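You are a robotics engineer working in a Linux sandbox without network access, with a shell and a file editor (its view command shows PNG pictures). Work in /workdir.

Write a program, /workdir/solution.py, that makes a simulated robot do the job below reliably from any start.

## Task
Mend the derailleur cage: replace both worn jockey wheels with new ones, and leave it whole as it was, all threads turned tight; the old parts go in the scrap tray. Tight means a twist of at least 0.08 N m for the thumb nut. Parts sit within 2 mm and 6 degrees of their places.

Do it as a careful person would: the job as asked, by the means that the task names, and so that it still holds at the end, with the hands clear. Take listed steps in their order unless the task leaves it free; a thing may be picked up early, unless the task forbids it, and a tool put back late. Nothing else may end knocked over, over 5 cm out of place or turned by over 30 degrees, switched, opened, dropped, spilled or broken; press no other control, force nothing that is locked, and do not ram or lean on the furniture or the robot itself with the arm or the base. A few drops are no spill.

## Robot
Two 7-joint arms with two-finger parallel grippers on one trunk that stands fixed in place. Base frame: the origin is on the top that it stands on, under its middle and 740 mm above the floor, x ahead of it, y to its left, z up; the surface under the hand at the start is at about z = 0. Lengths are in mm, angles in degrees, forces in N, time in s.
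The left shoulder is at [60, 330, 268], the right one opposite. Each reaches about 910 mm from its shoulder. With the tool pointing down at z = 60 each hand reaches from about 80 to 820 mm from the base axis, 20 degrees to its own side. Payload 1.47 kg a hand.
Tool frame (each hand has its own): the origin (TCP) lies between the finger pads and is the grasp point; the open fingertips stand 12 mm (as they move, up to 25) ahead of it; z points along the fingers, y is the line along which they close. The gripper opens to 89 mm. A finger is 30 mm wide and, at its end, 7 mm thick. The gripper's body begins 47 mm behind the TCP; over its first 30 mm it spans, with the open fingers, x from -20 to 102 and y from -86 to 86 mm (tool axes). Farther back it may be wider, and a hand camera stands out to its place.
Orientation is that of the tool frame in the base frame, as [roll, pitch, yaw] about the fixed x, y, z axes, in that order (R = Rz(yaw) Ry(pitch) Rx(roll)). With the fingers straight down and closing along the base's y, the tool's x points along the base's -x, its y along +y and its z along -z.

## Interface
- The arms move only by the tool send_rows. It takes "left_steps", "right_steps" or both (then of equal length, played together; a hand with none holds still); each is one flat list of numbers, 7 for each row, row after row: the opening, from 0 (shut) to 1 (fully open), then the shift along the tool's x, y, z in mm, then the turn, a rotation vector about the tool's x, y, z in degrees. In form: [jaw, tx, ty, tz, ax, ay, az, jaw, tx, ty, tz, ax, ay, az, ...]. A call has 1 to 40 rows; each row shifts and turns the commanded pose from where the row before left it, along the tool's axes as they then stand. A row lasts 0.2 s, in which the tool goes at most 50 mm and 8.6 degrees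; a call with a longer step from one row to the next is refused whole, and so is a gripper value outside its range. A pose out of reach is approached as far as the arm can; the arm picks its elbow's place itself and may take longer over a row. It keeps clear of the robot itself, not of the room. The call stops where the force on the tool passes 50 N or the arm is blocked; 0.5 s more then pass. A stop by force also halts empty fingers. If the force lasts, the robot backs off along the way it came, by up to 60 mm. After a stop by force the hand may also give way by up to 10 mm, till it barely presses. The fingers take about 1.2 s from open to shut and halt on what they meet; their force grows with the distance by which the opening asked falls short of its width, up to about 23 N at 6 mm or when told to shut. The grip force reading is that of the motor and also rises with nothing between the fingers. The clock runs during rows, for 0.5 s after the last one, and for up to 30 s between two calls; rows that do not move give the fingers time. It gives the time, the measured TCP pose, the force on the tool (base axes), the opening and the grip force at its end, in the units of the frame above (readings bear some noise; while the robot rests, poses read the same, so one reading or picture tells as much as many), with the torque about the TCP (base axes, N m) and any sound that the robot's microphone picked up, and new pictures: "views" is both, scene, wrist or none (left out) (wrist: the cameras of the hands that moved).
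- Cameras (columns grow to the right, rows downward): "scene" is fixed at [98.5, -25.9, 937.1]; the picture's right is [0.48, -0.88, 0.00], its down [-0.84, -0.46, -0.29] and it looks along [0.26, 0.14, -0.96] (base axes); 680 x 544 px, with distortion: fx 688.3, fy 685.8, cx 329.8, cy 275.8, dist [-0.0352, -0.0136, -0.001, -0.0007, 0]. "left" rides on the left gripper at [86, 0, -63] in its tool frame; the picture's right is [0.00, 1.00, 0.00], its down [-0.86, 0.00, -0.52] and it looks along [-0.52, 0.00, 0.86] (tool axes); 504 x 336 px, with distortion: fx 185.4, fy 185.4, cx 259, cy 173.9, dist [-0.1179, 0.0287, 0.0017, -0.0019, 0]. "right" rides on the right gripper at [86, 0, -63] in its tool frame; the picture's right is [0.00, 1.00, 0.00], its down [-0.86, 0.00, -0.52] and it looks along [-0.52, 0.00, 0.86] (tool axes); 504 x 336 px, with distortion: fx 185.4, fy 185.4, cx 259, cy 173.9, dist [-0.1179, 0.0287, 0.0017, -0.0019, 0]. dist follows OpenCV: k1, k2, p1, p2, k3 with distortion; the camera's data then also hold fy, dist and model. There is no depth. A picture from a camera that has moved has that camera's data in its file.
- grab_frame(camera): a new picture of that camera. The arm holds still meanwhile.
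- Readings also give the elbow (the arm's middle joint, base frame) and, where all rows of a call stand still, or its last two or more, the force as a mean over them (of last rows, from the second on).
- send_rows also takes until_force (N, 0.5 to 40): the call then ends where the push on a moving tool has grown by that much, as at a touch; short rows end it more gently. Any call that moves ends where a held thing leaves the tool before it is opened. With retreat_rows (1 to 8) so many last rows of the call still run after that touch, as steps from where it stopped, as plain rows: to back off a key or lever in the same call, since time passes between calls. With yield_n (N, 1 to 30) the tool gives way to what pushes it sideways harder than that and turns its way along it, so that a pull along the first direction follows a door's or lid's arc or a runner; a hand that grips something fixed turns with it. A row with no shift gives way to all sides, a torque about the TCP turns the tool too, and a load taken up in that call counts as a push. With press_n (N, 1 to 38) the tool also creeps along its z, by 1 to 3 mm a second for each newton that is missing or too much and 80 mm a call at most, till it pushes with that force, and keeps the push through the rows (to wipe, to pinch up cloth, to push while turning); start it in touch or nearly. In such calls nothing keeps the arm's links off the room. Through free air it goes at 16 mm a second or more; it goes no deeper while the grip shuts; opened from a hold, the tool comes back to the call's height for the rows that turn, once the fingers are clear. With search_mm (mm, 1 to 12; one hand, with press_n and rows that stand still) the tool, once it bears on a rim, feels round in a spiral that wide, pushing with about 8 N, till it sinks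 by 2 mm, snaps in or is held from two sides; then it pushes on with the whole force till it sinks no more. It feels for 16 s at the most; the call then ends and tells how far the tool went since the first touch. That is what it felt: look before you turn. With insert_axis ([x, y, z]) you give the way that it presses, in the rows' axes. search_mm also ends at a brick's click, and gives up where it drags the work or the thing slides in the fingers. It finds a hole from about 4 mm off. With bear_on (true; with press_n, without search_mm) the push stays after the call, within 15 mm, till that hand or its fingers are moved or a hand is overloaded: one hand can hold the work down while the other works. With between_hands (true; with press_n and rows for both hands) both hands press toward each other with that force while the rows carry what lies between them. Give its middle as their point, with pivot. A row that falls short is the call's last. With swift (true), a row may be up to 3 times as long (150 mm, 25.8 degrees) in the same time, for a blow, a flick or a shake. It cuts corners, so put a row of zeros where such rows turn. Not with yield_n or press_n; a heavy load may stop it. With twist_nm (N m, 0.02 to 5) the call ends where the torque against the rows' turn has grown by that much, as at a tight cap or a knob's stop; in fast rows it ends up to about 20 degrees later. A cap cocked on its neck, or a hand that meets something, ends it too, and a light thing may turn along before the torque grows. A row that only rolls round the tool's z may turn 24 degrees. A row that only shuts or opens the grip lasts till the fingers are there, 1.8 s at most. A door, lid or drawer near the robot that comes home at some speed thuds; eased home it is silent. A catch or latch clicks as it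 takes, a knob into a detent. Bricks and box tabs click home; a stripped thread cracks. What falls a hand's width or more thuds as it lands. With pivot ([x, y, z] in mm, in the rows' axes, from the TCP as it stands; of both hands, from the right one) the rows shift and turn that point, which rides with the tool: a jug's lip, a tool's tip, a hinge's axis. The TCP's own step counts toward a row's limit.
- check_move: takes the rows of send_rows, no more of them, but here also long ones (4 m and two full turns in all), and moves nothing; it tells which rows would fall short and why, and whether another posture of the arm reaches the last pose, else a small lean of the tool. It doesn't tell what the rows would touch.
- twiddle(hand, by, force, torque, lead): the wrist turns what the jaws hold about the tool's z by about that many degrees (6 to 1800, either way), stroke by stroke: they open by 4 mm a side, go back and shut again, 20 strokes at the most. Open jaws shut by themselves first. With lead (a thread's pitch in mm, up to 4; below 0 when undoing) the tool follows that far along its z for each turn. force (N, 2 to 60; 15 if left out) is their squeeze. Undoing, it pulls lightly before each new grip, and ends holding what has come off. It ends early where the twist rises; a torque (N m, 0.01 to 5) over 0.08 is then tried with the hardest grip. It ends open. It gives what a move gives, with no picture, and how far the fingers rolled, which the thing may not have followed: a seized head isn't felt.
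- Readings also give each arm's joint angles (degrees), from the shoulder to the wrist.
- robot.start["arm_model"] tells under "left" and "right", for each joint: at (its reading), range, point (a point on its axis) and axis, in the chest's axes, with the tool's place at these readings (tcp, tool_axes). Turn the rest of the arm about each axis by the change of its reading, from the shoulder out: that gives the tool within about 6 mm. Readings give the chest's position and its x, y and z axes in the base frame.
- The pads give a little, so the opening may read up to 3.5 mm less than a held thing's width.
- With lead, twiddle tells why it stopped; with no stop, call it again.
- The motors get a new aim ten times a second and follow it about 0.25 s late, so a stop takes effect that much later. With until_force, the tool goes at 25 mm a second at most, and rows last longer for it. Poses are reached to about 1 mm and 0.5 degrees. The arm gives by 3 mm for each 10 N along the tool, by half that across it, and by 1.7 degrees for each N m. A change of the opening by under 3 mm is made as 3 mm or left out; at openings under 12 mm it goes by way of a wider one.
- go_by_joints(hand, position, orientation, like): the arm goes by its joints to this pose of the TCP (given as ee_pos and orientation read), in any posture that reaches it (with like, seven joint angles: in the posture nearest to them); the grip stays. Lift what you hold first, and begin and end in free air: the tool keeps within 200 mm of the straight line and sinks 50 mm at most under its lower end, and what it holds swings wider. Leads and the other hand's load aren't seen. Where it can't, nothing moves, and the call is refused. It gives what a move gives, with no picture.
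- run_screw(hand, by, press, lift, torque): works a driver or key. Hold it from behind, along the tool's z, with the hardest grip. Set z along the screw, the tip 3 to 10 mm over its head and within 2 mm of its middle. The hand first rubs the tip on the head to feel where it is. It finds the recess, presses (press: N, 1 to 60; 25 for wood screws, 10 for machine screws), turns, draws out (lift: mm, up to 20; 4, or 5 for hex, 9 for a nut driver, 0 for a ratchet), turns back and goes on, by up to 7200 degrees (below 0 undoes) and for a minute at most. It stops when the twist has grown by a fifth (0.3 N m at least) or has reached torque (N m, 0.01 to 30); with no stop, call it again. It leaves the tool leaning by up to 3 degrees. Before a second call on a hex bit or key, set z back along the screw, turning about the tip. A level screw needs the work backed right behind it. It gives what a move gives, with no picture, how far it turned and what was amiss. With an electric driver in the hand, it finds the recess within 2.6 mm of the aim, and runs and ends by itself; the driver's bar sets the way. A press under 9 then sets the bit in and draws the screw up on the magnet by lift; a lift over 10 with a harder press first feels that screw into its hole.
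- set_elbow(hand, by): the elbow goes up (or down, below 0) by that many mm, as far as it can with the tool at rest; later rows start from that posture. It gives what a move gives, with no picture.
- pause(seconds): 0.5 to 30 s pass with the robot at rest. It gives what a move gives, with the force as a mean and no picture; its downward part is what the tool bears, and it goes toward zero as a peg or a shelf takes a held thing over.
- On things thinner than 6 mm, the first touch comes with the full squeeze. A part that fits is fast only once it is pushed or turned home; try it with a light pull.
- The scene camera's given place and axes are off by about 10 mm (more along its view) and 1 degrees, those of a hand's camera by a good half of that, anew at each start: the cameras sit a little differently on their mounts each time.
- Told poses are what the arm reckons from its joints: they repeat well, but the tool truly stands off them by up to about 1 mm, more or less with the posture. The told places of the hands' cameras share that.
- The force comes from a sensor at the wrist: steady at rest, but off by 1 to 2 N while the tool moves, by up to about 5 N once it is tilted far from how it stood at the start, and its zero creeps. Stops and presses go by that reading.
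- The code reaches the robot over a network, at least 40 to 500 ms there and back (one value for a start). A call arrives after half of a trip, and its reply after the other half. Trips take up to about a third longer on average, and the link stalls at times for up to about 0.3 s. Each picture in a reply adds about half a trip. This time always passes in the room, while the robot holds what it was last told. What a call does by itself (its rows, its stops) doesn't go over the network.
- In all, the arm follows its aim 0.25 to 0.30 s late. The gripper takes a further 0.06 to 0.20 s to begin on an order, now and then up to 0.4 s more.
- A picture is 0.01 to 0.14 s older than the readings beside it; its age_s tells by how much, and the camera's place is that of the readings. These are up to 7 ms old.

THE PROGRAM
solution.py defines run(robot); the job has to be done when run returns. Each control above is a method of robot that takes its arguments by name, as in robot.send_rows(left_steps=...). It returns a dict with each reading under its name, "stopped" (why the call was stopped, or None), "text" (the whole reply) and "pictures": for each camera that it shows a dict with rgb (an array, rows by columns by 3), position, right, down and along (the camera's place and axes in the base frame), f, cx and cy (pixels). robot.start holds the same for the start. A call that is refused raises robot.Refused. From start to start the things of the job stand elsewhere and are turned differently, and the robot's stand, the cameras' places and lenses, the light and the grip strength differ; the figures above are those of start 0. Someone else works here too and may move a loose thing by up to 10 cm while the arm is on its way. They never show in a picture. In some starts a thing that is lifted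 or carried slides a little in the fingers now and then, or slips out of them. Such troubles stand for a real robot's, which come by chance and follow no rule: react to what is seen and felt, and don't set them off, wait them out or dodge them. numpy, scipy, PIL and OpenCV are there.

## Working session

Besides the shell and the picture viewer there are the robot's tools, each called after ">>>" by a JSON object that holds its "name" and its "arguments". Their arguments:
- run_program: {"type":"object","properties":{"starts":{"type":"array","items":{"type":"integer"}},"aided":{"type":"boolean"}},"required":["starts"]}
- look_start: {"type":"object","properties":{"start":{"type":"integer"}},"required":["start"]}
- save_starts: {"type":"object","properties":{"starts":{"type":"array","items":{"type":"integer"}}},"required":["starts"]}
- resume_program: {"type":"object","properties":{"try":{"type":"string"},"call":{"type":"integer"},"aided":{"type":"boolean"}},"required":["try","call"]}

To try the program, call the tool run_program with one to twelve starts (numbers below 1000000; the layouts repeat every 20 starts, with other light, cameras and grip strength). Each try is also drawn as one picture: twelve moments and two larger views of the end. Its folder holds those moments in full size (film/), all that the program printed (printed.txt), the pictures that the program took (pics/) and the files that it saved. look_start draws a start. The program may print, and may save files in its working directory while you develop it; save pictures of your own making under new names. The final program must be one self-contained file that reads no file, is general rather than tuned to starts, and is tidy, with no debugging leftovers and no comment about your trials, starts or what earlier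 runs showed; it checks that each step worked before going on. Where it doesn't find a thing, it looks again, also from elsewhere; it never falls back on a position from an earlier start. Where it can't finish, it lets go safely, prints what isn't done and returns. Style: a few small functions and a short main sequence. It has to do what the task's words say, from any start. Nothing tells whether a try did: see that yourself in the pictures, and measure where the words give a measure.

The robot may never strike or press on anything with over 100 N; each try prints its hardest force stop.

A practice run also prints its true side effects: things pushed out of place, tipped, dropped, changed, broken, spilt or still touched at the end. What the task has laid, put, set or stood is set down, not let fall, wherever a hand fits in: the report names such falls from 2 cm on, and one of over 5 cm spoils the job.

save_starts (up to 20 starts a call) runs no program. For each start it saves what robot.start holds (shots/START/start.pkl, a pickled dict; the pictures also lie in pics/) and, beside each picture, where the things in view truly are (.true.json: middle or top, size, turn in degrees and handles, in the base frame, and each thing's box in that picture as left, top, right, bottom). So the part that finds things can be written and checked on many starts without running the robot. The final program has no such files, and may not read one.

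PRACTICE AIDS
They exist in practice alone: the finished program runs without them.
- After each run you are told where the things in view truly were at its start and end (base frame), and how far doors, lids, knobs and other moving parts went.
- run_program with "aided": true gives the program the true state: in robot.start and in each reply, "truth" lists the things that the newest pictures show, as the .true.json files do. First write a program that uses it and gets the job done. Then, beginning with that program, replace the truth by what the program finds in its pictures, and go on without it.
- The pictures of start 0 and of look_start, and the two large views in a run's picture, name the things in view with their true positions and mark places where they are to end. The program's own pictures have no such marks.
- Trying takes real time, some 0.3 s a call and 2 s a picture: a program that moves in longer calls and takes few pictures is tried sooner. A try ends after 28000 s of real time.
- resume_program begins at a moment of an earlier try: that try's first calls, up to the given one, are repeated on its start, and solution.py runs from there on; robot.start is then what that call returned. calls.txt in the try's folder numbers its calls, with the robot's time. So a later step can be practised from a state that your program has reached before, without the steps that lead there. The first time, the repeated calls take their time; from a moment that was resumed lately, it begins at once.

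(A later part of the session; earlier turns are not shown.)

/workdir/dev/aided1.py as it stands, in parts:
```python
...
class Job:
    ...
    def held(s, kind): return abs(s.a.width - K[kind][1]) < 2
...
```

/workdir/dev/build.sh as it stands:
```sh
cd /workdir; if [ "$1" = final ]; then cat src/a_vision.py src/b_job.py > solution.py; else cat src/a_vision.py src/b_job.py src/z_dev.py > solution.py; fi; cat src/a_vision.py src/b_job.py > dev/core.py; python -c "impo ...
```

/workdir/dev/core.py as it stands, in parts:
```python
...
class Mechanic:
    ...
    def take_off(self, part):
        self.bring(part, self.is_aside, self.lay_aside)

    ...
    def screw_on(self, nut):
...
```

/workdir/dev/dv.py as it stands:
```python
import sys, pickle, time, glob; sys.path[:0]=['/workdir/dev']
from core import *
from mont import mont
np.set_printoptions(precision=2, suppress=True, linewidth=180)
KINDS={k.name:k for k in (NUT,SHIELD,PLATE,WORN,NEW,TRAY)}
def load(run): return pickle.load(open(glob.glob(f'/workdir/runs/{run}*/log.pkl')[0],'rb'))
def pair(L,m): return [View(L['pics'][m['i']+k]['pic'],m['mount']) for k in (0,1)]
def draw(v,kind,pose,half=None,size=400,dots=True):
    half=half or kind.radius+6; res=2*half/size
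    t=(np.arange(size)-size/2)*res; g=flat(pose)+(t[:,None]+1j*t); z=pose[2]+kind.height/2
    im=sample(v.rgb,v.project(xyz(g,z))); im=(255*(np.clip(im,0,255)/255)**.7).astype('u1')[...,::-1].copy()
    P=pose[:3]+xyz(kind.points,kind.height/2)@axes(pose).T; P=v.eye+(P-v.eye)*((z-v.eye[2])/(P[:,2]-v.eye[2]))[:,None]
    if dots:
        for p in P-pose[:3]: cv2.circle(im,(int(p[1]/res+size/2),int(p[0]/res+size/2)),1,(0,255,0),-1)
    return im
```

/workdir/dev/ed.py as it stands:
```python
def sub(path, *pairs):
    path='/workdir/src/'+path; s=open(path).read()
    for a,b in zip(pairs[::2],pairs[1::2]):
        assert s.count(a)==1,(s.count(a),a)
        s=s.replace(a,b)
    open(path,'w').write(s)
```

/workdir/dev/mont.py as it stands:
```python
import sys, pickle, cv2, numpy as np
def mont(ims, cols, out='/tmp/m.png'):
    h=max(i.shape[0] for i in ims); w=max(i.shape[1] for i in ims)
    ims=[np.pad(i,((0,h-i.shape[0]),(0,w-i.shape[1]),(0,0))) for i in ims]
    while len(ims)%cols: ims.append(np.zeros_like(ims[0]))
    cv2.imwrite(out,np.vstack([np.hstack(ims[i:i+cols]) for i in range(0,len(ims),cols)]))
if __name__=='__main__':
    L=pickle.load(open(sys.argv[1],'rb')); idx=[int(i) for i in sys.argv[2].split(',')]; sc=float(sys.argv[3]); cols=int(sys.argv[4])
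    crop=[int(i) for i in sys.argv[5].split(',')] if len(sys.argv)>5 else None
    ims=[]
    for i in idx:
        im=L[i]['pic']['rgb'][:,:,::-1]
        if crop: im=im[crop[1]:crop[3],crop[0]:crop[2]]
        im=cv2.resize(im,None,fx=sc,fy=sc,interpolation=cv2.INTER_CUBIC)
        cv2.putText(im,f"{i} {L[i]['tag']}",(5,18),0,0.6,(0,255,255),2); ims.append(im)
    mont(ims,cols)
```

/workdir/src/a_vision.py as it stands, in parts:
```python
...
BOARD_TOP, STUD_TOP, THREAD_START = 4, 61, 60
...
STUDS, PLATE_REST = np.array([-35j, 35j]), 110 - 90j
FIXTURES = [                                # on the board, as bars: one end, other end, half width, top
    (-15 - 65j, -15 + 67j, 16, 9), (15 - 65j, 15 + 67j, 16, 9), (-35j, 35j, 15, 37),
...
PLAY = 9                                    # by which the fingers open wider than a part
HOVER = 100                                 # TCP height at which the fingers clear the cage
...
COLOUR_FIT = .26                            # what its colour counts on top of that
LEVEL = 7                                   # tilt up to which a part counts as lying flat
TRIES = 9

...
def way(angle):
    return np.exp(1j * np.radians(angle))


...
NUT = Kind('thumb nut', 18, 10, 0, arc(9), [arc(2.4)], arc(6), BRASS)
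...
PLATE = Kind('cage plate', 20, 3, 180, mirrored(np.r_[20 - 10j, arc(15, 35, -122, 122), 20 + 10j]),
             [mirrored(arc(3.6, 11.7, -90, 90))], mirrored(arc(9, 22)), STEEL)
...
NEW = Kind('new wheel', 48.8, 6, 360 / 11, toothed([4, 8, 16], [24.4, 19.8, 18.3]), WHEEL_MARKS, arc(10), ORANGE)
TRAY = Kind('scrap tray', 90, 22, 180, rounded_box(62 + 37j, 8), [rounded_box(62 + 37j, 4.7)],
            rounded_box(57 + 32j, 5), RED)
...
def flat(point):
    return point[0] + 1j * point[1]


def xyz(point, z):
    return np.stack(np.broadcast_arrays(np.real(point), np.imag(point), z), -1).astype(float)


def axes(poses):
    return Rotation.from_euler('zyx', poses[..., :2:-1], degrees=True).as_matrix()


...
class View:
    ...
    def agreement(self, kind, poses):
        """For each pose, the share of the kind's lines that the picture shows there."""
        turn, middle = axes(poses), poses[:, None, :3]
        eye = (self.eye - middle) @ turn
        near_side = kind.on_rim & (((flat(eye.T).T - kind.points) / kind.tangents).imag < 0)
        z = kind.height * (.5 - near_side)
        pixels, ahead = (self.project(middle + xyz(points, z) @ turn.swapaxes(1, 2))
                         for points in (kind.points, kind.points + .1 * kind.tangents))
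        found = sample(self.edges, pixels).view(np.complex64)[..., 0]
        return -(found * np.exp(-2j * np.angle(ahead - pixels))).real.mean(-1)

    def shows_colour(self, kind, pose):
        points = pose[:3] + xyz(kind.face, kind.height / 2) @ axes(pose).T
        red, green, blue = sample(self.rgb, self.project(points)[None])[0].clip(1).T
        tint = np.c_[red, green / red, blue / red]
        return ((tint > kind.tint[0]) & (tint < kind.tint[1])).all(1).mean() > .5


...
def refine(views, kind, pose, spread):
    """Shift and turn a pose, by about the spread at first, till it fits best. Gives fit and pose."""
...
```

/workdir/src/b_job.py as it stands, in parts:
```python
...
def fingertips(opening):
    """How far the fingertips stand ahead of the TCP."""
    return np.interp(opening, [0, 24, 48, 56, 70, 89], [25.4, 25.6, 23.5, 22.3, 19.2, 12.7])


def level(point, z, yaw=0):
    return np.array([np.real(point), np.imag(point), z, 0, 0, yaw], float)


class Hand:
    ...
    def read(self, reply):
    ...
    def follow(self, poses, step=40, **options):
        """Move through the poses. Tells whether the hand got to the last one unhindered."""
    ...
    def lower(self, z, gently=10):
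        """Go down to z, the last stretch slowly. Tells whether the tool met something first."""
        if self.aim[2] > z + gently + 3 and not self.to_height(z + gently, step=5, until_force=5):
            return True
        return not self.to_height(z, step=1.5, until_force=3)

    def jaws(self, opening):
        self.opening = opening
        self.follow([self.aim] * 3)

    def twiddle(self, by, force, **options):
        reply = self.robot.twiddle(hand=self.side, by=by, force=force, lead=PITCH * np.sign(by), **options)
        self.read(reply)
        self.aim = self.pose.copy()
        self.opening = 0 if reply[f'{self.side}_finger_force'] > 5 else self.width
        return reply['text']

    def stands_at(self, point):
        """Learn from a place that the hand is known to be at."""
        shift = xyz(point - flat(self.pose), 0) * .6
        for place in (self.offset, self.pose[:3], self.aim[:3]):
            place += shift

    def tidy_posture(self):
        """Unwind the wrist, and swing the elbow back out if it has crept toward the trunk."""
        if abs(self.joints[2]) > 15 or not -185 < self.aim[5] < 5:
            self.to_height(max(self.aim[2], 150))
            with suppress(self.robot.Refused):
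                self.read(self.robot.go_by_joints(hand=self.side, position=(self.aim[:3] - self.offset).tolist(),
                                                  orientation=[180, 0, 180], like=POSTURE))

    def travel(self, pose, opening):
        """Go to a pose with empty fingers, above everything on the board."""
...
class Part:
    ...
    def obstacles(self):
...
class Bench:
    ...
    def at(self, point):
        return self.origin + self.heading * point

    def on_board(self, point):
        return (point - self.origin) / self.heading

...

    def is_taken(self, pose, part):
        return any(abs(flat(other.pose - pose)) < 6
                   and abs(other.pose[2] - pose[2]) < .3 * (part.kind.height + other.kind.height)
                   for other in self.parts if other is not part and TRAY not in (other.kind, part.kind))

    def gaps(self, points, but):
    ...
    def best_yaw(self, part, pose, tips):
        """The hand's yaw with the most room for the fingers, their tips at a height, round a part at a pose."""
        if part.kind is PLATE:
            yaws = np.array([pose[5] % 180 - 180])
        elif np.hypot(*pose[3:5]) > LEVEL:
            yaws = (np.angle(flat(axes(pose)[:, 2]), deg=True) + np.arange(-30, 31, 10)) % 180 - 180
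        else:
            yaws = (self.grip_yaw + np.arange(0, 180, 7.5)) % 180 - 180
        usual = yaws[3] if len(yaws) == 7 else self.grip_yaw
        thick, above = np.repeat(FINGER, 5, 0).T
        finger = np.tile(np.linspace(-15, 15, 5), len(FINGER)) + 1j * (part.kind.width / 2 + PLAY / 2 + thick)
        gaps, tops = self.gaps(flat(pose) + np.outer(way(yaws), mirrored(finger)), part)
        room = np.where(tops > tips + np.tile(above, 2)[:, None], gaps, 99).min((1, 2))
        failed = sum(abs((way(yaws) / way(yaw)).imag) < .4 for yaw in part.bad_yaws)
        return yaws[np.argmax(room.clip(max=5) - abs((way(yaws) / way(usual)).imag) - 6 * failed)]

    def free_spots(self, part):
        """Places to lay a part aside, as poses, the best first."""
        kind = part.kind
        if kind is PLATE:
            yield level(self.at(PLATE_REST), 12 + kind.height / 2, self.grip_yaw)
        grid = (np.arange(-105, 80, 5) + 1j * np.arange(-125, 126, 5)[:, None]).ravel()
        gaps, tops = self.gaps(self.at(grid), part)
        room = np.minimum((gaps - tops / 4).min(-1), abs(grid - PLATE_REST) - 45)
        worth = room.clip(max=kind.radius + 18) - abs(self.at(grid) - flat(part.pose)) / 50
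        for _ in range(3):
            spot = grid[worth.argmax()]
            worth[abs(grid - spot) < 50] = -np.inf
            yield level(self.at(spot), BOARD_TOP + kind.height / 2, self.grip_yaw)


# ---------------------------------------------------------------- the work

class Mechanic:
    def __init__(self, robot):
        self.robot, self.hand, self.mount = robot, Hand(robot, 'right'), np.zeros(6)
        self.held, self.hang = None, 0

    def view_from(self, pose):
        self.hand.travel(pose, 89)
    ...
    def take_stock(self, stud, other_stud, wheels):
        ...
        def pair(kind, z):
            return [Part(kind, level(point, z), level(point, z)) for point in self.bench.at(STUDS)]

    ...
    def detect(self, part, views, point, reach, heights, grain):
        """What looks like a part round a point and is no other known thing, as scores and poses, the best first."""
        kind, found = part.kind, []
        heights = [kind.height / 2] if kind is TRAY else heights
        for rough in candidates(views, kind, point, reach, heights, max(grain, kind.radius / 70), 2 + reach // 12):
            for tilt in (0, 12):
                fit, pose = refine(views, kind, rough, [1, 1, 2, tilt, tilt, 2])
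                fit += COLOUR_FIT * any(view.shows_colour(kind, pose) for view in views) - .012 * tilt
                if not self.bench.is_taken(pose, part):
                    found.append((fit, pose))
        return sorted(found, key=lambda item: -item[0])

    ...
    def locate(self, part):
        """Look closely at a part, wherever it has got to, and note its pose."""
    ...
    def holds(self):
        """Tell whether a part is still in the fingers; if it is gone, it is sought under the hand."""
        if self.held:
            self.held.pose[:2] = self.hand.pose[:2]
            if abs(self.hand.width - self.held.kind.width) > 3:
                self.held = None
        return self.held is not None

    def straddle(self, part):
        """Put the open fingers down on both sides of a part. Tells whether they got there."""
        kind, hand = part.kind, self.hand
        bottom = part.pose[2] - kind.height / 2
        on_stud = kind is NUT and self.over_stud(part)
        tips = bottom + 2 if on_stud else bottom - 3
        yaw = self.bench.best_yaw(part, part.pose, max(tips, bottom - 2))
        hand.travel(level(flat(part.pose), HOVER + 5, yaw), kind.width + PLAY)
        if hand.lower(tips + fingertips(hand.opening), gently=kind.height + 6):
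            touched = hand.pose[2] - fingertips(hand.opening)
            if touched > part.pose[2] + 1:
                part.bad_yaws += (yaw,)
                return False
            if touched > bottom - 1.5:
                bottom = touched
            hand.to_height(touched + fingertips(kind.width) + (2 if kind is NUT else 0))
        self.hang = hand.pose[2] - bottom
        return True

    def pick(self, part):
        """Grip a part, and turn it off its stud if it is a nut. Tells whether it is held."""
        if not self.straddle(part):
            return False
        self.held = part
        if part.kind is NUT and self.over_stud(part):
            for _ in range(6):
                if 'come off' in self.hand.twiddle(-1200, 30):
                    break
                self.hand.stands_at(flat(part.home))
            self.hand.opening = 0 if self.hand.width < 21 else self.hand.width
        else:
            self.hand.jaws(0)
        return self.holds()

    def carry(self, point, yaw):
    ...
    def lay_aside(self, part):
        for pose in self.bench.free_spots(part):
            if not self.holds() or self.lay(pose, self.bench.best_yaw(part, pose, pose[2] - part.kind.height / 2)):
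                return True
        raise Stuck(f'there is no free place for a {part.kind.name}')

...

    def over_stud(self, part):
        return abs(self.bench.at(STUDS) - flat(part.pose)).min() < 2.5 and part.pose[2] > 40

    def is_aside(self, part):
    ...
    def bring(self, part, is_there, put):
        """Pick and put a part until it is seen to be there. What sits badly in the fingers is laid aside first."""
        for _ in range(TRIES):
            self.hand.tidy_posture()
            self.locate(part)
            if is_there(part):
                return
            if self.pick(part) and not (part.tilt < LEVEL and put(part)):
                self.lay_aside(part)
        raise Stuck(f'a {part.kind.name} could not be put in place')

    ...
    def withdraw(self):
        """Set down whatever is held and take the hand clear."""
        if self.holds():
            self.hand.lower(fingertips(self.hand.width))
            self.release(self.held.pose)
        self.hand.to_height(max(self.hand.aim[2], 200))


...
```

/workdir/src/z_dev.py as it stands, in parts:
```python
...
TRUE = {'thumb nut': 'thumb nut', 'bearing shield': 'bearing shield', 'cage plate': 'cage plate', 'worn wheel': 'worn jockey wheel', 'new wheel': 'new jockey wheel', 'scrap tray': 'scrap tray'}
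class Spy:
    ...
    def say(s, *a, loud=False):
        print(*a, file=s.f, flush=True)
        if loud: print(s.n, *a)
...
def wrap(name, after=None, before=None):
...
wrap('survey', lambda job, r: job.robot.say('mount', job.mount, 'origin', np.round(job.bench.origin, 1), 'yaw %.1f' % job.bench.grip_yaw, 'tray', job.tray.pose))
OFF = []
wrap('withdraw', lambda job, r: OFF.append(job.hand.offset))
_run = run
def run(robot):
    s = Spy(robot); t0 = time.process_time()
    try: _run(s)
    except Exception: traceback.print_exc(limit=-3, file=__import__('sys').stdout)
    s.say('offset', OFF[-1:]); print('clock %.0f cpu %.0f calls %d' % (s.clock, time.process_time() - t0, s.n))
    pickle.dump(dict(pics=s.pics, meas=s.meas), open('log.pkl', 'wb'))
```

View /tmp/m.png

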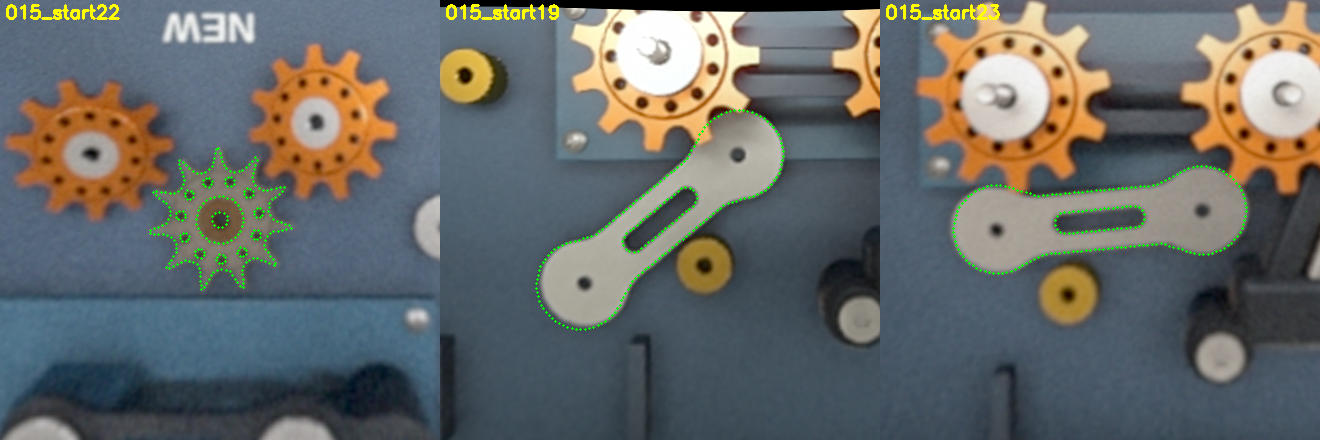

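```bash
cd /workdir/dev; cp -r ../src ../dev/src_v1; python - <<'E'
from ed import sub
sub('a_vision.py',
"""LEVEL = 7                                   # tilt up to which a part counts as lying flat
TRIES = 9""","""LEVEL, ON_SIDE = 7, 60                      # tilts up to which a part lies flat, and from which on its side
TRIES = 10""",
"""        z = kind.height * (.5 - near_side)
""","""        z = kind.height * (.5 - near_side) * np.sign(eye[..., 2])
""",
"xyz(kind.face, kind.height / 2)","xyz(kind.face, 0)")
sub('b_job.py',
"""    def is_taken(self, pose, part):
        return any(abs(flat(other.pose - pose)) < 6
                   and abs(other.pose[2] - pose[2]) < .3 * (part.kind.height + other.kind.height)
                   for other in self.parts if other is not part and TRAY not in (other.kind, part.kind))
""","""    def on_stud(self, pose):
        return abs(self.at(STUDS) - flat(pose)).min() < 2.5 and pose[2] > 40

    def is_taken(self, pose, part):
        \"\"\"Tell whether another thing, large enough to be mistaken for the part, is known to be at a pose.\"\"\"
        return any(abs(flat(other.pose - pose)) < 6
                   and abs(other.pose[2] - pose[2]) < .3 * (part.kind.height + other.kind.height)
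                   for other in self.parts
                   if other is not part and part.kind.radius - 3 < other.kind.radius < TRAY.radius)
""",
"""        room = np.minimum((gaps - tops / 4).min(-1), abs(grid - PLATE_REST) - 45)
        worth = room.clip(max=kind.radius + 18) - abs(self.at(grid) - flat(part.pose)) / 50
""","""        off_plate_route = abs(grid[:, None] - PLATE_REST * np.array([.4, 1])).min(-1) - 45
        worth = np.minimum((gaps - tops / 4).min(-1), off_plate_route).clip(max=kind.radius + 14) + grid.imag / 40
""",
"""            yield level(self.at(spot), BOARD_TOP + kind.height / 2, self.grip_yaw)
""","""            yield level(self.at(spot), BOARD_TOP + kind.height / 2, self.grip_yaw)

    def way_out(self, part):
        \"\"\"The shift that takes a part farthest from its neighbours; along its axis if it lies on its side.\"\"\"
        shifts = 30 * way(np.arange(0, 360, 15))
        if part.tilt > ON_SIDE:
            shifts = 20 * flat(axes(part.pose)[:, 2]) * np.array([1, -1])
        spine = np.array([obstacle[0] for obstacle in part.obstacles()])
        gaps, tops = self.gaps(np.outer(shifts, [.5, 1])[..., None] + spine, part)
        return shifts[(gaps - tops / 4).min((2, 3)).sum(1).argmax()]
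""",
"""            for tilt in (0, 12):
                fit, pose = refine(views, kind, rough, [1, 1, 2, tilt, tilt, 2])
                fit += COLOUR_FIT * any(view.shows_colour(kind, pose) for view in views) - .012 * tilt
""","""            on_side = [(rough + [0, 0, 0, 90, turn, 0], 12) for turn in (-60, 0, 60) if kind is NUT]
            for start, lean in [(rough, 0)] + ([] if self.bench.on_stud(rough) else [(rough, 12), *on_side]):
                fit, pose = refine(views, kind, start, [1, 1, 2, lean, lean, 2])
                fit += COLOUR_FIT * any(view.shows_colour(kind, pose) for view in views) - .005 * lean
""",
"""            if abs(self.hand.width - self.held.kind.width) > 3:
                self.held = None
""","""            if self.hand.width < self.held.kind.width - 3:
                self.hand.jaws(0)
            if self.hand.width < 2:
                self.held = None
""",
"on_stud = kind is NUT and self.over_stud(part)\n        tips = bottom + 2 if on_stud else bottom - 3","tips = bottom + 2 if self.is_threaded(part) else bottom - 3",
"""    def pick(self, part):
        \"\"\"Grip a part, and turn it off its stud if it is a nut. Tells whether it is held.\"\"\"
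        if not self.straddle(part):
            return False
        self.held = part
        if part.kind is NUT and self.over_stud(part):
            for _ in range(6):
                if 'come off' in self.hand.twiddle(-1200, 30):
                    break
                self.hand.stands_at(flat(part.home))
            self.hand.opening = 0 if self.hand.width < 21 else self.hand.width
        else:
            self.hand.jaws(0)
        return self.holds()
""","""    def unscrew(self, nut):
        for _ in range(6):
            if 'come off' in self.hand.twiddle(-1200, 30):
                return True
            self.hand.stands_at(flat(nut.home))
        return False

    def pick(self, part):
        \"\"\"Grip a part, turning it off its stud if need be. Tells whether it is held.\"\"\"
        if self.straddle(part) and (not self.is_threaded(part) or self.unscrew(part)):
            self.hand.jaws(0)
            if abs(self.hand.width - part.kind.width) < 3:
                self.held = part
            else:
                self.hand.jaws(part.kind.width + PLAY)
        return self.holds()

    def drag(self, part):
        \"\"\"Draw a part into the open under the shut fingers. A nut on its side is toppled that way.\"\"\"
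        hand, shift = self.hand, self.bench.way_out(part)
        hand.travel(level(flat(part.pose) + shift / 4, HOVER, np.angle(shift, deg=True) % 180 - 180), 0)
        if hand.lower(part.pose[2] + fingertips(0) - 5, gently=22):
            hand.follow([hand.aim + level(shift, 0)], step=2, press_n=4)
            part.pose = part.pose + level(shift * .7, 0)
""",
"""    def over_stud(self, part):
        return abs(self.bench.at(STUDS) - flat(part.pose)).min() < 2.5 and part.pose[2] > 40
""","""    def is_threaded(self, part):
        return part.kind is NUT and self.bench.on_stud(part.pose)
""",
"""        for _ in range(TRIES):
            self.hand.tidy_posture()
            self.locate(part)
            if is_there(part):
                return
            if self.pick(part) and not (part.tilt < LEVEL and put(part)):
                self.lay_aside(part)
""","""        missed_at = np.inf
        for _ in range(TRIES):
            self.hand.tidy_posture()
            self.locate(part)
            if is_there(part):
                return
            if part.pose[2] < 25 and (part.tilt > ON_SIDE or abs(flat(part.pose) - missed_at) < 10):
                self.drag(part)
                missed_at = np.inf
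            elif not self.pick(part):
                missed_at = flat(part.pose)
            elif not (part.tilt < LEVEL and put(part)):
                self.lay_aside(part)
""")
E
bash build.sh; cat > t12.py <<'E'
from dv import *
class R: pass
def mech(origin):
    j=Mechanic.__new__(Mechanic); j.new=[Part(NEW,level(origin-92-40j,15)),Part(NEW,level(origin-92+45j,15))]; j.tray=Part(TRAY,level(origin-35-228j,11)); j.take_stock(origin+35j,origin-35j,origin-92); return j
if __name__=='__main__':
    j=mech(330+110j)
    for p in j.nuts+[j.plate]+j.shields:
        s=list(j.bench.free_spots(p)); p.pose=s[0]; print(p.kind.name,[np.round(j.bench.on_board(flat(x))) for x in s],j.bench.best_yaw(p,s[0],4))
    p=j.worn[0];print([np.round(j.bench.on_board(flat(x))) for x in j.bench.free_spots(p)])
    for run,ks in [('015_start21',[0,1,2,3,4,5,6]),('015_start17',[17,18]),('015_start22',[10,13]),('015_start18',[1,3,13,36])]:
        L=load(run); j=mech(flat(L['meas'][0]['true']['centre'])+35j); j.bench.parts=[]
        for k in ks:
            m=L['meas'][k]; K=KINDS[m['kind']]; t=time.time()
            f=j.detect(Part(K,m['guess']),pair(L,m),flat(m['guess']),m['reach'],m['guess'][2]+np.arange(-9,10,3) if m['reach']<20 else np.arange(5,68,5),.5 if m['reach']<20 else .9)
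            print(run,k,K.name,m['reach'],'%.1fs'%(time.time()-t),m['true']['centre'],m['true']['tilt'],[('%.2f'%a,b.round()) for a,b in f[:2]])
E
python t12.py
```

```text
thumb nut [np.complex128(-75+100j), np.complex128(50+100j), np.complex128(-60+5j)] -67.5
thumb nut [np.complex128(50+100j), np.complex128(-60+5j), np.complex128(-15+105j)] -67.5
cage plate [np.complex128(110-90j), np.complex128(5-125j), np.complex128(-55-80j), np.complex128(-60+5j)] -90.0
bearing shield [np.complex128(-55-80j), np.complex128(-60+5j), np.complex128(-10-110j)] -127.5
bearing shield [np.complex128(-60+5j), np.complex128(-10-110j), np.complex128(40-110j)] -22.5
[np.complex128(30-120j), np.complex128(-15+105j), np.complex128(-55+75j)]
015_start21 0 thumb nut 15 0.6s [330.0, 25.0, 59.0] 0 [('0.86', array([329.,  25.,  59.,   0.,  -0.,   6.])), ('0.42', array([320.,  42.,  71.,   4.,  80., -19.]))]
015_start21 1 thumb nut 15 0.7s [395.0, 12.0, 13.0] 90 [('0.32', array([346.,  37.,  61.,  97., -72.,   1.])), ('0.30', array([346.,  37.,  61.,  88., 107.,   1.]))]
015_start21 2 thumb nut 15 0.7s [395.0, 12.0, 13.0] 90 [('0.30', array([350.,  35.,  59.,  37., -59.,   1.])), ('0.29', array([357.,  36.,  66.,   7., -72.,   5.]))]
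015_start21 3 thumb nut 120 2.8s [395.0, 12.0, 13.0] 90 [('0.94', array([329.,  96.,  58.,   0.,   0.,  -1.])), ('0.85', array([394.,  12.,  13.,  98.,  76.,   6.]))]
015_start21 4 thumb nut 15 0.7s [395.0, 12.0, 13.0] 90 [('0.84', array([ 394.,   12.,   13.,   93., -105.,    6.])), ('0.83', array([394.,  12.,  13.,  94.,  74.,  -2.]))]
015_start21 5 thumb nut 15 0.7s [395.0, 12.0, 13.0] 90 [('0.72', array([393.,  13.,  10., 100.,  73.,  -2.])), ('0.68', array([394.,  11.,  13., 248., -75.,  -2.]))]
015_start21 6 thumb nut 120 2.9s [395.0, 12.0, 13.0] 90 [('0.82', array([395.,  13.,   9.,  92.,  72.,   9.])), ('0.82', array([ 395.,   13.,    9.,   92., -107.,   -5.]))]
015_start17 17 scrap tray 15 1.1s [295.0, -118.0, 11.0] 0 [('0.92', array([ 293., -118.,   11.,    0.,    0.,   -0.])), ('0.88', array([ 293., -118.,   11.,   -3.,   -0.,   -0.]))]
015_start17 18 scrap tray 15 1.1s [295.0, -118.0, 11.0] 0 [('0.90', array([ 294., -118.,   11.,    0.,    0.,    0.])), ('0.85', array([ 294., -118.,   11.,   -4.,    0.,    0.]))]
015_start22 10 bearing shield 15 0.3s [330.0, 125.0, 49.0] 0 [('0.77', array([330., 126.,  49.,  -0.,  -0.,   3.])), ('0.19', array([345., 130.,  63.,  -4.,  26.,  -1.]))]
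015_start22 13 bearing shield 15 0.3s [330.0, 195.0, 49.0] 0 [('0.77', array([330., 196.,  49.,  -0.,  -0.,  -4.])), ('0.20', array([325., 214.,  59., -30.,  -4.,  -9.]))]
015_start18 1 thumb nut 15 0.8s [394.0, 81.0, 9.0] 0 [('0.99', array([395.,  81.,   8.,   0.,   0.,   1.])), ('0.94', array([395.,  81.,   8.,   3.,  -1.,   2.]))]
015_start18 3 thumb nut 15 0.7s [331.0, 0.0, 9.0] 0 [('1.05', array([331.,  -0.,   7.,  -0.,  -0.,   1.])), ('0.99', array([331.,  -0.,   7.,  -0.,   0.,   1.]))]
015_start18 13 worn wheel 15 1.2s [330.0, 75.0, 44.0] 0 [('0.81', array([331.,  76.,  41.,  -0.,   0.,  24.])), ('0.07', array([344.,  74.,  49.,  -0.,  -0.,  27.]))]
015_start18 36 cage plate 15 1.7s [367.0, 92.0, 9.0] 13 [('0.86', array([368.,  93.,   8.,   0.,  18.,  88.])), ('0.83', array([369.,  93.,   2.,   0.,  -0.,  88.]))]
```

```bash
cd /workdir/dev; python - <<'E'
from ed import sub
import re
s=open('/workdir/src/b_job.py').read()
a=s.index("        kind = part.kind\n        if kind is PLATE:\n            yield"); b=s.index("    def way_out")
sub('b_job.py',s[a:b],"""        if part.kind is PLATE:
            yield level(self.at(PLATE_REST), 12 + PLATE.height / 2, self.grip_yaw)
        room = self.gaps(self.at(PARKING), part)[0].min(-1).clip(max=part.kind.radius + 10)
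        for spot in PARKING[np.argsort(-room, kind='stable')[:3]]:
            yield level(self.at(spot), BOARD_TOP + part.kind.height / 2, self.grip_yaw)

""")
sub('a_vision.py',"FIXTURES = [ ","PARKING = np.array([60 + 92j, -58 + 92j, 45 - 120j, -5 - 112j, 112 + 85j, 115 + 30j])\nFIXTURES = [ ")
sub('z_dev.py',"OFF = []","""wrap('drag', before=lambda job, part: job.robot.say('  DRAG', part.kind.name, part.pose, np.round(job.bench.way_out(part)), loud=True))
OFF = []
def resumed(s):
    job = Mechanic(s); job.mount = np.array(RESUME['mount']); o = RESUME['origin']
    job.new = [Part(NEW, level(o - 92 - 40j, 15)), Part(NEW, level(o - 92 + 45j, 15))]; job.tray = Part(TRAY, level(o - 35 - 228j, 11)); job.take_stock(o + 35j, o - 35j, o - 92)
    try: exec(RESUME['do'], dict(globals(), job=job))
    finally: job.withdraw()
RESUME = None""","try: _run(s)","try: (resumed if RESUME else _run)(s)")
E
bash build.sh; python t12.py | head -6; for r in 21 18 22 19; do grep -n "mount" ../runs/015_start$r/moves.txt | cut -c1-120; tail -3 ../runs/015_start$r/calls.txt | cut -c1-100; done; grep -A3 "LOST" ../runs/015_start21/moves.txt | cut -c1-100
```

```text
thumb nut [np.complex128(60+92j), np.complex128(-58+92j), np.complex128(45-120j)] -97.5
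thumb nut [np.complex128(-58+92j), np.complex128(45-120j), np.complex128(-5-112j)] -97.5
cage plate [np.complex128(110-90j), np.complex128(45-120j), np.complex128(112+85j), np.complex128(-5-112j)] -90.0
bearing shield [np.complex128(45-120j), np.complex128(-5-112j), np.complex128(112+85j)] -90.0
bearing shield [np.complex128(-5-112j), np.complex128(112+85j), np.complex128(115+30j)] -90.0
[np.complex128(112+85j), np.complex128(115+30j), np.complex128(60+92j)]
14:mount [ 5.7 -3.8  5.9 -0.4  0.3  0.1] origin (329.1+60.1j) yaw -89.9 tray [ 295.3 -177.7   11.     0.     0.     0. ]
91 349.4 s send_rows
92 349.6 s grab_frame
93 352.4 s send_rows
12:mount [ 3.7 -1.4 12.5  0.1  0.3  0.5] origin (330.7+110.9j) yaw -89.9 tray [ 296.5 -116.9   11.     0.     0.     0. 
379 1008.6 s send_rows
380 1011.0 s send_rows
381 1012.5 s send_rows
14:mount [-4.2 -6.7 -1.7 -0.3  0.3  0.6] origin (330.8+161.5j) yaw -90.0 tray [301.8 -64.2  11.    0.    0.    0. ]
311 1202.7 s send_rows
312 1203.9 s send_rows
313 1205.7 s send_rows
14:mount [ 3.4  1.6 -0.3 -0.3  0.6  0. ] origin (329.8+108.9j) yaw -89.8 tray [ 291.7 -125.8   11.     0.     0.     0. 
421 1057.5 s send_rows
422 1058.9 s send_rows
423 1060.7 s send_rows
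  LOST injected at [ 25. -32.  98.] w 0.0
  lay [394.1  30.2   9. ] False
    36 send  [355.4  27.8 149.4] yaw -7.3 F [ 0.2 -0.1  0. ] w 0.0 J3 66.0 t 248.9 
    37 go_b  [354.9  28.3 149.9] yaw -0.2 F [ 0.1 -0.1 -0.2] w 0.0 J3 1.0 t 251.3 
```

```bash
cd /workdir/dev; cat > cfg.py <<'E'
import re,sys,subprocess
def cfg(inject=0,resume=None,kinds=None):
    p='/workdir/src/z_dev.py'; s=open(p).read()
    s=re.sub(r'INJECT = [\d.]+; INJECT_KINDS = .*',f'INJECT = {inject}; INJECT_KINDS = {kinds or "list(TRUE)"}',s)
    s=re.sub(r'\nRESUME = .*',lambda m:f'\nRESUME = {resume!r}',s)
    open(p,'w').write(s); subprocess.run(['bash','/workdir/dev/build.sh'])
E
python - <<'E'
from cfg import cfg
cfg(0,dict(mount=[5.7,-3.8,5.9,-.4,.3,.1],origin=329.1+60.1j,do="job.nuts[0].pose=level(394+12j,9); job.take_off(job.nuts[0]); job.screw_on(job.nuts[0])"))
E
```

```text
(no output)
```

>>> {"name": "resume_program", "arguments": {"try": "runs/015_start21", "call": 93, "aided": true}}

```text
start 21: the program crashed; ended at 353 s after 0 calls; force stops 0; side effects: none; picture: runs/017_start21/film.png
truly, at the start (base frame, mm): new jockey wheel middle [238.0, 105.0, 15.0], turned -90.0 degrees; new jockey wheel middle [238.0, 20.0, 15.0], turned -90.0 degrees; cage plate middle [330.0, 60.0, 52.0], turned -90.0 degrees; thumb nut middle [330.0, 95.0, 59.0], turned -90.0 degrees; thumb nut middle [330.0, 25.0, 59.0], turned -90.0 degrees; worn jockey wheel middle [330.0, 95.0, 44.0], turned -90.0 degrees; worn jockey wheel middle [330.0, 25.0, 44.0], turned -90.0 degrees; scrap tray top [295.0, -168.0, 3.0], turned -90.0 degrees; leaflet middle [633.0, -1.0, 133.0], turned -89.0 degrees; scrap tray middle [295.0, -168.0, 11.0], turned -90.0 degrees; lamp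 lens middle [405.0, -325.0, 15.0], turned -90.0 degrees; side lens middle [310.0, -285.0, 15.0], turned -90.0 degrees; side lens middle [310.0, -335.0, 15.0], turned -90.0 degrees; circuit board middle [222.0, -332.0, 18.0], turned -90.0 degrees; leaflet middle [589.0, -460.0, 133.0], turned -90.0 degrees; lamp shell middle [330.0, -460.0, 12.0], turned -90.0 degrees
truly, at the end (base frame, mm): new jockey wheel middle [238.0, 105.0, 15.0], turned -90.0 degrees; new jockey wheel middle [238.0, 20.0, 15.0], turned -90.0 degrees; cage plate middle [330.0, 60.0, 52.0], turned -90.0 degrees; thumb nut middle [330.0, 95.0, 59.0], turned -90.0 degrees; thumb nut middle [395.0, 12.0, 13.0], turned -106.0 degrees; worn jockey wheel middle [330.0, 95.0, 44.0], turned -90.0 degrees; worn jockey wheel middle [330.0, 25.0, 44.0], turned -90.0 degrees; scrap tray top [295.0, -168.0, 3.0], turned -90.0 degrees; leaflet middle [633.0, -1.0, 133.0], turned -89.0 degrees; leaflet middle [398.0, 650.0, 133.0], turned -90.0 degrees; scrap tray middle [295.0, -168.0, 11.0], turned -90.0 degrees; seventeen-tooth cog middle [235.0, 562.0, 21.0], turned -90.0 degrees; sixteen-tooth cog middle [168.0, 460.0, 21.0], turned -90.0 degrees; lockring middle [242.0, 650.0, 14.0], turned -90.0 degrees; nineteen-tooth cog middle [235.0, 740.0, 21.0], turned -90.0 degrees; side lens middle [310.0, -285.0, 15.0], turned -90.0 degrees
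Traceback (most recent call last):
  File "solution.py", line 807, in run
    s = Spy(robot); t0 = time.process_time()
  File "solution.py", line 739, in __init__
    s.drop_in = None; s.pending = False; s.rng = np.random.default_rng(zlib.crc32(robot.start['pictures']['scene']['rgb'].tobytes()))
                                                                                  ~~~~~~~~~~~~~~~~~~~~~~~^^^^^^^^^
KeyError: 'scene'
```

```bash
cd /workdir/dev; python - <<'E'
from ed import sub
sub('z_dev.py',"zlib.crc32(robot.start['pictures']['scene']['rgb'].tobytes())","0 if RESUME else zlib.crc32(robot.start['pictures']['scene']['rgb'].tobytes())")
E
bash build.sh
```

```text
(no output)
```

>>> {"name": "resume_program", "arguments": {"try": "runs/015_start21", "call": 93, "aided": true}}

```text
start 21: the program ran to its end; ended at 1415 s after 75 calls; force stops 0; side effects: none; picture: runs/018_start21/film.png
truly, at the start (base frame, mm): new jockey wheel middle [238.0, 105.0, 15.0], turned -90.0 degrees; new jockey wheel middle [238.0, 20.0, 15.0], turned -90.0 degrees; cage plate middle [330.0, 60.0, 52.0], turned -90.0 degrees; thumb nut middle [330.0, 95.0, 59.0], turned -90.0 degrees; thumb nut middle [330.0, 25.0, 59.0], turned -90.0 degrees; worn jockey wheel middle [330.0, 95.0, 44.0], turned -90.0 degrees; worn jockey wheel middle [330.0, 25.0, 44.0], turned -90.0 degrees; scrap tray top [295.0, -168.0, 3.0], turned -90.0 degrees; leaflet middle [633.0, -1.0, 133.0], turned -89.0 degrees; scrap tray middle [295.0, -168.0, 11.0], turned -90.0 degrees; lamp lens middle [405.0, -325.0, 15.0], turned -90.0 degrees; side lens middle [310.0, -285.0, 15.0], turned -90.0 degrees; side lens middle [310.0, -335.0, 15.0], turned -90.0 degrees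; circuit board middle [222.0, -332.0, 18.0], turned -90.0 degrees; leaflet middle [589.0, -460.0, 133.0], turned -90.0 degrees; lamp shell middle [330.0, -460.0, 12.0], turned -90.0 degrees
truly, at the end (base frame, mm): new jockey wheel middle [238.0, 105.0, 15.0], turned -90.0 degrees; new jockey wheel middle [238.0, 20.0, 15.0], turned -90.0 degrees; cage plate middle [330.0, 60.0, 52.0], turned -90.0 degrees; thumb nut middle [330.0, 95.0, 59.0], turned -90.0 degrees; thumb nut middle [330.0, 25.0, 59.0], turned 109.0 degrees; worn jockey wheel middle [330.0, 95.0, 44.0], turned -90.0 degrees; worn jockey wheel middle [330.0, 25.0, 44.0], turned -90.0 degrees; scrap tray top [295.0, -168.0, 3.0], turned -90.0 degrees; scrap tray middle [295.0, -168.0, 11.0], turned -90.0 degrees; leaflet middle [633.0, -1.0, 133.0], turned -89.0 degrees; leaflet middle [398.0, 650.0, 133.0], turned -90.0 degrees; seventeen-tooth cog middle [235.0, 562.0, 21.0], turned -90.0 degrees; sixteen-tooth cog middle [168.0, 460.0, 21.0], turned -90.0 degrees; lockring middle [242.0, 650.0, 14.0], turned -90.0 degrees; lamp lens middle [405.0, -325.0, 15.0], turned -90.0 degrees; thirteen-tooth cog middle [62.0, 547.0, 21.0], turned -90.0 degrees
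6   measure thumb nut guess [394.  12.   9.] -> 0.81 [393.6  11.7  13.8  94.   74.5  -1.9] true ([395.0, 12.0, 13.0], -106.0, 90)
6   DRAG thumb nut [393.6  11.7  13.8  94.   74.5  -1.9] (-19+5j)
15   measure thumb nut guess [380.1  15.4  13.8] -> 1.05 [383.3  16.1   8.9   0.    0.   -1.3] true ([384.0, 16.0, 9.0], -157.0, 180)
19   measure thumb nut guess [383.3  16.1   8.9] -> 1.05 [383.2  16.    9.3  -0.    0.    2.1] true ([384.0, 16.0, 9.0], -157.0, 180)
38   measure thumb nut guess [329.1  25.1  63. ] -> 0.87 [328.7  24.7  57.9   0.    0.   -4.4] true ([330.0, 25.0, 59.0], 123.0, 180)
52   measure thumb nut guess [328.7  24.7  57.9] -> 0.92 [329.5  25.4  58.2   0.    0.    1.6] true ([330.0, 25.0, 59.0], 118.0, 180)
66   measure thumb nut guess [329.5  25.4  58.2] -> 0.91 [329.3  25.1  58.2  -0.   -0.   -2. ] true ([330.0, 25.0, 59.0], 108.0, 180)
Traceback (most recent call last):
  File "solution.py", line 801, in resumed
    try: exec(RESUME['do'], dict(globals(), job=job))
         ~~~~^^^^^^^^^^^^^^^^^^^^^^^^^^^^^^^^^^^^^^^^
  File "<string>", line 1, in <module>
  File "solution.py", line 689, in screw_on
    raise Stuck('a thumb nut would not turn tight')
<run_path>.Stuck: a thumb nut would not turn tight
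clock 1415 cpu 7 calls 75
```

```bash
cd /workdir; cut -c1-260 $(ls -d runs/* | tail -1)/moves.txt | head -70
```

```text
BRING thumb nut lay_aside
    1 send  [459.4  81.2 199.2] yaw 0.0 F [-0.3 -0.2 -0.2] w 88.8 J3 -46.5 t 353.4 
    2 go_b  [459.2  81.3 199.3] yaw -0.3 F [-0.4 -0.1 -0.2] w 88.8 J3 7.4 t 355.5 
    3 send  [448.8 -25.1 100.1] yaw 0.2 F [0.1 0.1 0.1] w 88.8 J3 5.8 t 357.2 
    5 send  [449.6  48.7  99. ] yaw 0.1 F [-0.1 -0.3 -0.4] w 88.8 J3 7.9 t 358.9 
  measure thumb nut guess [394.  12.   9.] -> 0.81 [393.6  11.7  13.8  94.   74.5  -1.9] true ([395.0, 12.0, 13.0], -106.0, 90)
  DRAG thumb nut [393.6  11.7  13.8  94.   74.5  -1.9] (-19+5j)
    7 send  [388.9  12.9 100.2] yaw -15.5 F [-0.3 -0.2 -0.2] w 0.0 J3 7.4 t 361.9 
    8 send {'until_force': 5} [388.9  12.8  55.9] yaw -15.5 F [-0.3 -0.3 -0.3] w 0.0 J3 7.3 t 364.5 
    9 send {'until_force': 3} [389.   13.1  46.2] yaw -15.5 F [-0.6 -0.2  0.7] w 0.0 J3 7.3 t 367.2 ["stopped in row 10 (right hand): the force on the tool changed by as much as was asked; the commanded pose now lies on the row's line, as far along as the tool
    10 send  [369.6  19.1  46.2] yaw -15.4 F [-0.8  0.1  2.5] w 0.0 J3 8.1 t 370.1 
    11 send  [369.9  17.8  98.5] yaw -15.5 F [-0.2 -0.4 -0.4] w 0.0 J3 9.3 t 371.3 
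    12 send  [435.3 -21.7 100.1] yaw 0.1 F [-1.  -1.1  0.3] w 66.8 J3 8.0 t 372.7 
    14 send  [435.3  52.5 100. ] yaw 0.0 F [ 0.2 -0.4  0. ] w 88.4 J3 10.1 t 374.4 
  measure thumb nut guess [380.1  15.4  13.8] -> 1.05 [383.3  16.1   8.9   0.    0.   -1.3] true ([384.0, 16.0, 9.0], -157.0, 180)
BRING thumb nut g
    16 send  [438.2 -21.5 100. ] yaw 0.0 F [-0.5 -0.6  0. ] w 88.4 J3 9.4 t 376.8 
    18 send  [438.3  53.3  99.7] yaw 0.0 F [-0.3 -0.4  0.2] w 88.4 J3 8.6 t 378.5 
  measure thumb nut guess [383.3  16.1   8.9] -> 1.05 [383.2  16.    9.3  -0.    0.    2.1] true ([384.0, 16.0, 9.0], -157.0, 180)
    20 send  [383.1  15.7 104.8] yaw -7.7 F [-0.1 -0.4 -0.2] w 26.5 J3 9.2 t 381.4 
    21 send {'until_force': 5} [382.9  16.2  42.4] yaw -7.6 F [-0.3 -0.3  0. ] w 26.5 J3 8.8 t 384.9 
    22 send {'until_force': 3} [383.1  16.1  29.2] yaw -7.7 F [ 0.  -0.4  0.2] w 26.5 J3 8.6 t 388.0 ["stopped in row 11 (right hand): the force on the tool changed by as much as was asked; the commanded pose now lies on the row's line, as far along as the too
    23 send  [382.7  16.2  31. ] yaw -7.6 F [-0.1 -0.2 -0.2] w 26.5 J3 8.7 t 389.0 
    24 send  [382.8  16.3  31. ] yaw -7.6 F [-0.1 -0.1 -0.1] w 17.6 J3 8.7 t 390.9 
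  pick thumb nut True hang 27.1 w 17.6
    25 send  [382.8  15.6  90.6] yaw -7.6 F [-0.1 -0.2 -0.4] w 17.6 J3 10.4 t 392.5 
    26 send  [329.5  24.6  96.7] yaw -89.9 F [ 0.1 -0.3 -0.2] w 17.6 J3 7.2 t 395.8 
    27 send {'until_force': 5} [329.8  25.   91.3] yaw -89.9 F [-0.1 -0.2 -0.1] w 17.6 J3 7.2 t 397.0 
    28 send {'until_force': 3} [329.7  24.8  88.2] yaw -89.9 F [ 0.1 -0.2  0.3] w 17.6 J3 7.2 t 398.7 ["stopped in row 4 (right hand): the force on the tool changed by as much as was asked; the commanded pose now lies on the row's line, as far along as the too
    29 send {'search_mm': 3} [330.1  26.4  80.8] yaw -89.9 F [0.1 0.4 0.8] w 17.6 J3 7.3 t 402.8 ['the right tool went since the first touch: [0.2, 1.4, -7.4]', 'stopped in row 2 (right hand): it sank and bears again, or is held from two sides; the commanded p
    30 twid {'by': 360} [329.7  25.4  80.3] yaw 89.7 F [ 0.2 -0.6  0.1] w 27.5 J3 -1.6 t 422.6 ['fingers rolled: 360.0', 'strokes: 3']
    31 send  [329.7  25.4  80.2] yaw 89.7 F [ 0.1 -0.6  0. ] w 32.8 J3 -1.6 t 424.2 
    32 send  [329.8  25.3 100.5] yaw 89.7 F [ 0.1 -0.4 -0.1] w 32.8 J3 -1.5 t 425.2 
  seat thumb nut True
    33 send  [330.4  24.9 149.9] yaw 89.7 F [ 0.2 -0.3  0.4] w 32.8 J3 -1.2 t 426.5 
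    34 go_b  [329.6  25.6 149.7] yaw 0.0 F [ 0.1 -0.6  0. ] w 32.8 J3 6.8 t 432.8 
    35 send  [384.  -11.8  99.9] yaw 0.0 F [-0.2 -0.6 -0.5] w 88.8 J3 3.3 t 434.2 
    37 send  [384.5  61.5 100.2] yaw 0.0 F [ 0.2 -0.3 -0.2] w 88.8 J3 0.3 t 436.0 
  measure thumb nut guess [329.1  25.1  63. ] -> 0.87 [328.7  24.7  57.9   0.    0.   -4.4] true ([330.0, 25.0, 59.0], 123.0, 180)
    39 send  [328.3  24.4 104.8] yaw -90.0 F [ 0.6 -0.3  0.1] w 26.5 J3 -5.3 t 440.2 
    40 send {'until_force': 5} [328.1  24.4  95.3] yaw -89.8 F [ 0.  -0.4  0. ] w 26.5 J3 -5.1 t 441.5 
    41 send {'until_force': 3} [328.6  24.7  79.7] yaw -89.8 F [ 0.1 -0.6  0. ] w 26.5 J3 -4.9 t 444.6 
    42 twid {'by': 1800} [330.4  25.2  80. ] yaw 69.6 F [-0.1 -0.6 -0.2] w 27.5 J3 3.1 t 507.8 ['fingers rolled: 1100.0', 'strokes: 7']
    43 twid {'by': 1800} [330.2  24.1  80. ] yaw 79.4 F [-0.2 -0.6 -0.1] w 27.5 J3 8.7 t 568.6 ['fingers rolled: 890.0', 'strokes: 6']
    44 twid {'by': 1800} [330.7  24.5  79.6] yaw 79.2 F [-0.4 -0.9 -0.4] w 26.9 J3 9.7 t 629.0 ['fingers rolled: 900.0', 'strokes: 6']
    45 twid {'by': 1800} [330.9  24.9  80.4] yaw 78.9 F [-0.2 -1.  -0.4] w 27.5 J3 10.0 t 689.4 ['fingers rolled: 900.0', 'strokes: 6']
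    46 twid {'by': 1800} [330.9  25.1  81.9] yaw 78.3 F [-0.2 -0.9 -0.4] w 27.5 J3 10.6 t 750.9 ['fingers rolled: 900.0', 'strokes: 6']
BRING thumb nut g
    47 send  [331.3  24.5 149.3] yaw 78.2 F [-0.3 -1.  -0.8] w 27.5 J3 10.9 t 752.1 
    48 go_b  [330.8  24.9 149.4] yaw 0.1 F [-0.3 -0.9 -0.3] w 27.5 J3 17.3 t 758.6 
    49 send  [383.2 -12.3 100.3] yaw 0.0 F [-0.3 -1.1 -0.5] w 88.8 J3 13.5 t 760.3 
    51 send  [384.8  62.  100.9] yaw 0.0 F [-0.2 -1.3 -0.4] w 88.8 J3 15.5 t 762.9 
  measure thumb nut guess [328.7  24.7  57.9] -> 0.92 [329.5  25.4  58.2   0.    0.    1.6] true ([330.0, 25.0, 59.0], 118.0, 180)
    53 send  [328.8  25.2 105.8] yaw -90.3 F [-0.3 -1.1 -0.3] w 26.5 J3 9.4 t 767.9 
    54 send {'until_force': 5} [328.9  25.5  97.3] yaw -90.2 F [-0.2 -1.2 -0.2] w 26.5 J3 9.4 t 769.1 
    55 send {'until_force': 3} [328.7  25.8  80.5] yaw -90.2 F [-0.3 -0.9 -0.2] w 26.5 J3 9.3 t 772.2 
    56 twid {'by': 1800} [330.1  25.   80. ] yaw 79.4 F [-0.3 -1.2 -0.5] w 27.5 J3 6.8 t 835.2 ['fingers rolled: 1090.0', 'strokes: 7']
    57 twid {'by': 1800} [330.6  25.5  79.3] yaw 79.1 F [-0.3 -1.2 -0.6] w 27.5 J3 9.2 t 896.1 ['fingers rolled: 900.0', 'strokes: 6']
    58 twid {'by': 1800} [330.7  25.3  79.3] yaw 78.6 F [-0.4 -1.2 -0.6] w 27.5 J3 9.7 t 956.1 ['fingers rolled: 900.0', 'strokes: 6']
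    59 twid {'by': 1800} [330.7  24.4  79.7] yaw 77.8 F [-0.6 -1.  -0.6] w 27.5 J3 9.9 t 1016.9 ['fingers rolled: 900.0', 'strokes: 6']
    60 twid {'by': 1800} [330.7  24.8  80.7] yaw 77.5 F [-0.4 -0.8 -0.8] w 27.5 J3 10.3 t 1077.6 ['fingers rolled: 900.0', 'strokes: 6']
BRING thumb nut g
    61 send  [331.   24.4 148.9] yaw 77.5 F [-0.4 -0.8 -0.8] w 27.5 J3 10.7 t 1079.7 
    62 go_b  [330.5  24.5 148.3] yaw -0.1 F [-0.4 -0.9 -0.9] w 27.5 J3 16.8 t 1086.4 
    63 send  [385.1 -10.9 100. ] yaw 0.1 F [-0.5 -0.7 -0.7] w 88.8 J3 13.1 t 1088.4 
    65 send  [385.1  61.3 101. ] yaw 0.0 F [-0.4 -1.  -0.9] w 88.8 J3 15.0 t 1091.0 
  measure thumb nut guess [329.5  25.4  58.2] -> 0.91 [329.3  25.1  58.2  -0.   -0.   -2. ] true ([330.0, 25.0, 59.0], 108.0, 180)
    67 send  [329.8  24.2 105.1] yaw -89.7 F [-0.8 -1.1 -1.5] w 26.9 J3 9.0 t 1096.0 
    68 send {'until_force': 5} [330.2  24.4  96.5] yaw -89.7 F [-0.4 -0.8 -0.8] w 26.9 J3 9.0 t 1097.3 
    69 send {'until_force': 3} [330.   24.8  80.7] yaw -89.7 F [-0.3 -0.8 -0.9] w 26.9 J3 8.9 t 1100.3 
```

```bash
cd /workdir/dev; cat > t10.py <<'E'
from dv import *
ims=[]
for run,k in [('018_start21',0),('018_start21',1),('018_start21',3),('015_start21',0),('015_start21',5),('015_start18',1)]:
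    L=load(run); m=L['meas'][k]; K=KINDS[m['kind']]; p=np.r_[m['true']['centre'],0,0,0]
    for v in pair(L,m): ims.append(draw(v,K,p,half=K.radius+8,size=330,dots=False))
mont(ims,4)
E
python t10.py; grep -h "true (" ../runs/01[0-5]*/moves.txt | grep -o "measure [a-z]* [a-z]* \|, [0-9]*)$" | paste - - | sort | uniq -c | awk '$NF!="0)"'
```

```text
      1 , 0)	, 90)
     18 , 0)	measure bearing shield 
      8 , 0)	measure cage plate 
     11 , 0)	measure new wheel 
     13 , 0)	measure scrap tray 
     14 , 0)	measure thumb nut 
     15 , 0)	measure worn wheel 
      1 , 10)	
      7 , 10)	measure cage plate 
      7 , 13)	measure cage plate 
      3 , 13)	measure new wheel 
      1 , 13)	measure thumb nut 
      1 , 14)	, 14)
      1 , 14)	measure new wheel 
      1 , 15)	, 15)
      1 , 15)	measure new wheel 
      2 , 19)	measure cage plate 
      6 , 5)	measure cage plate 
      1 , 5)	measure thumb nut 
      1 , 9)	, 9)
      1 , 9)	measure cage plate 
      1 , 9)	measure scrap tray 
      1 , 9)	measure worn wheel 
      1 , 90)	, 90)
      1 , 90)	measure thumb nut 
      2 measure cage plate 	, 10)
      2 measure cage plate 	, 13)
      2 measure cage plate 	, 19)
      1 measure cage plate 	, 9)
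      2 measure new wheel 	, 13)
      1 measure new wheel 	, 14)
      1 measure new wheel 	, 15)
      2 measure thumb nut 	, 90)
      2 measure worn wheel 	, 9)
```

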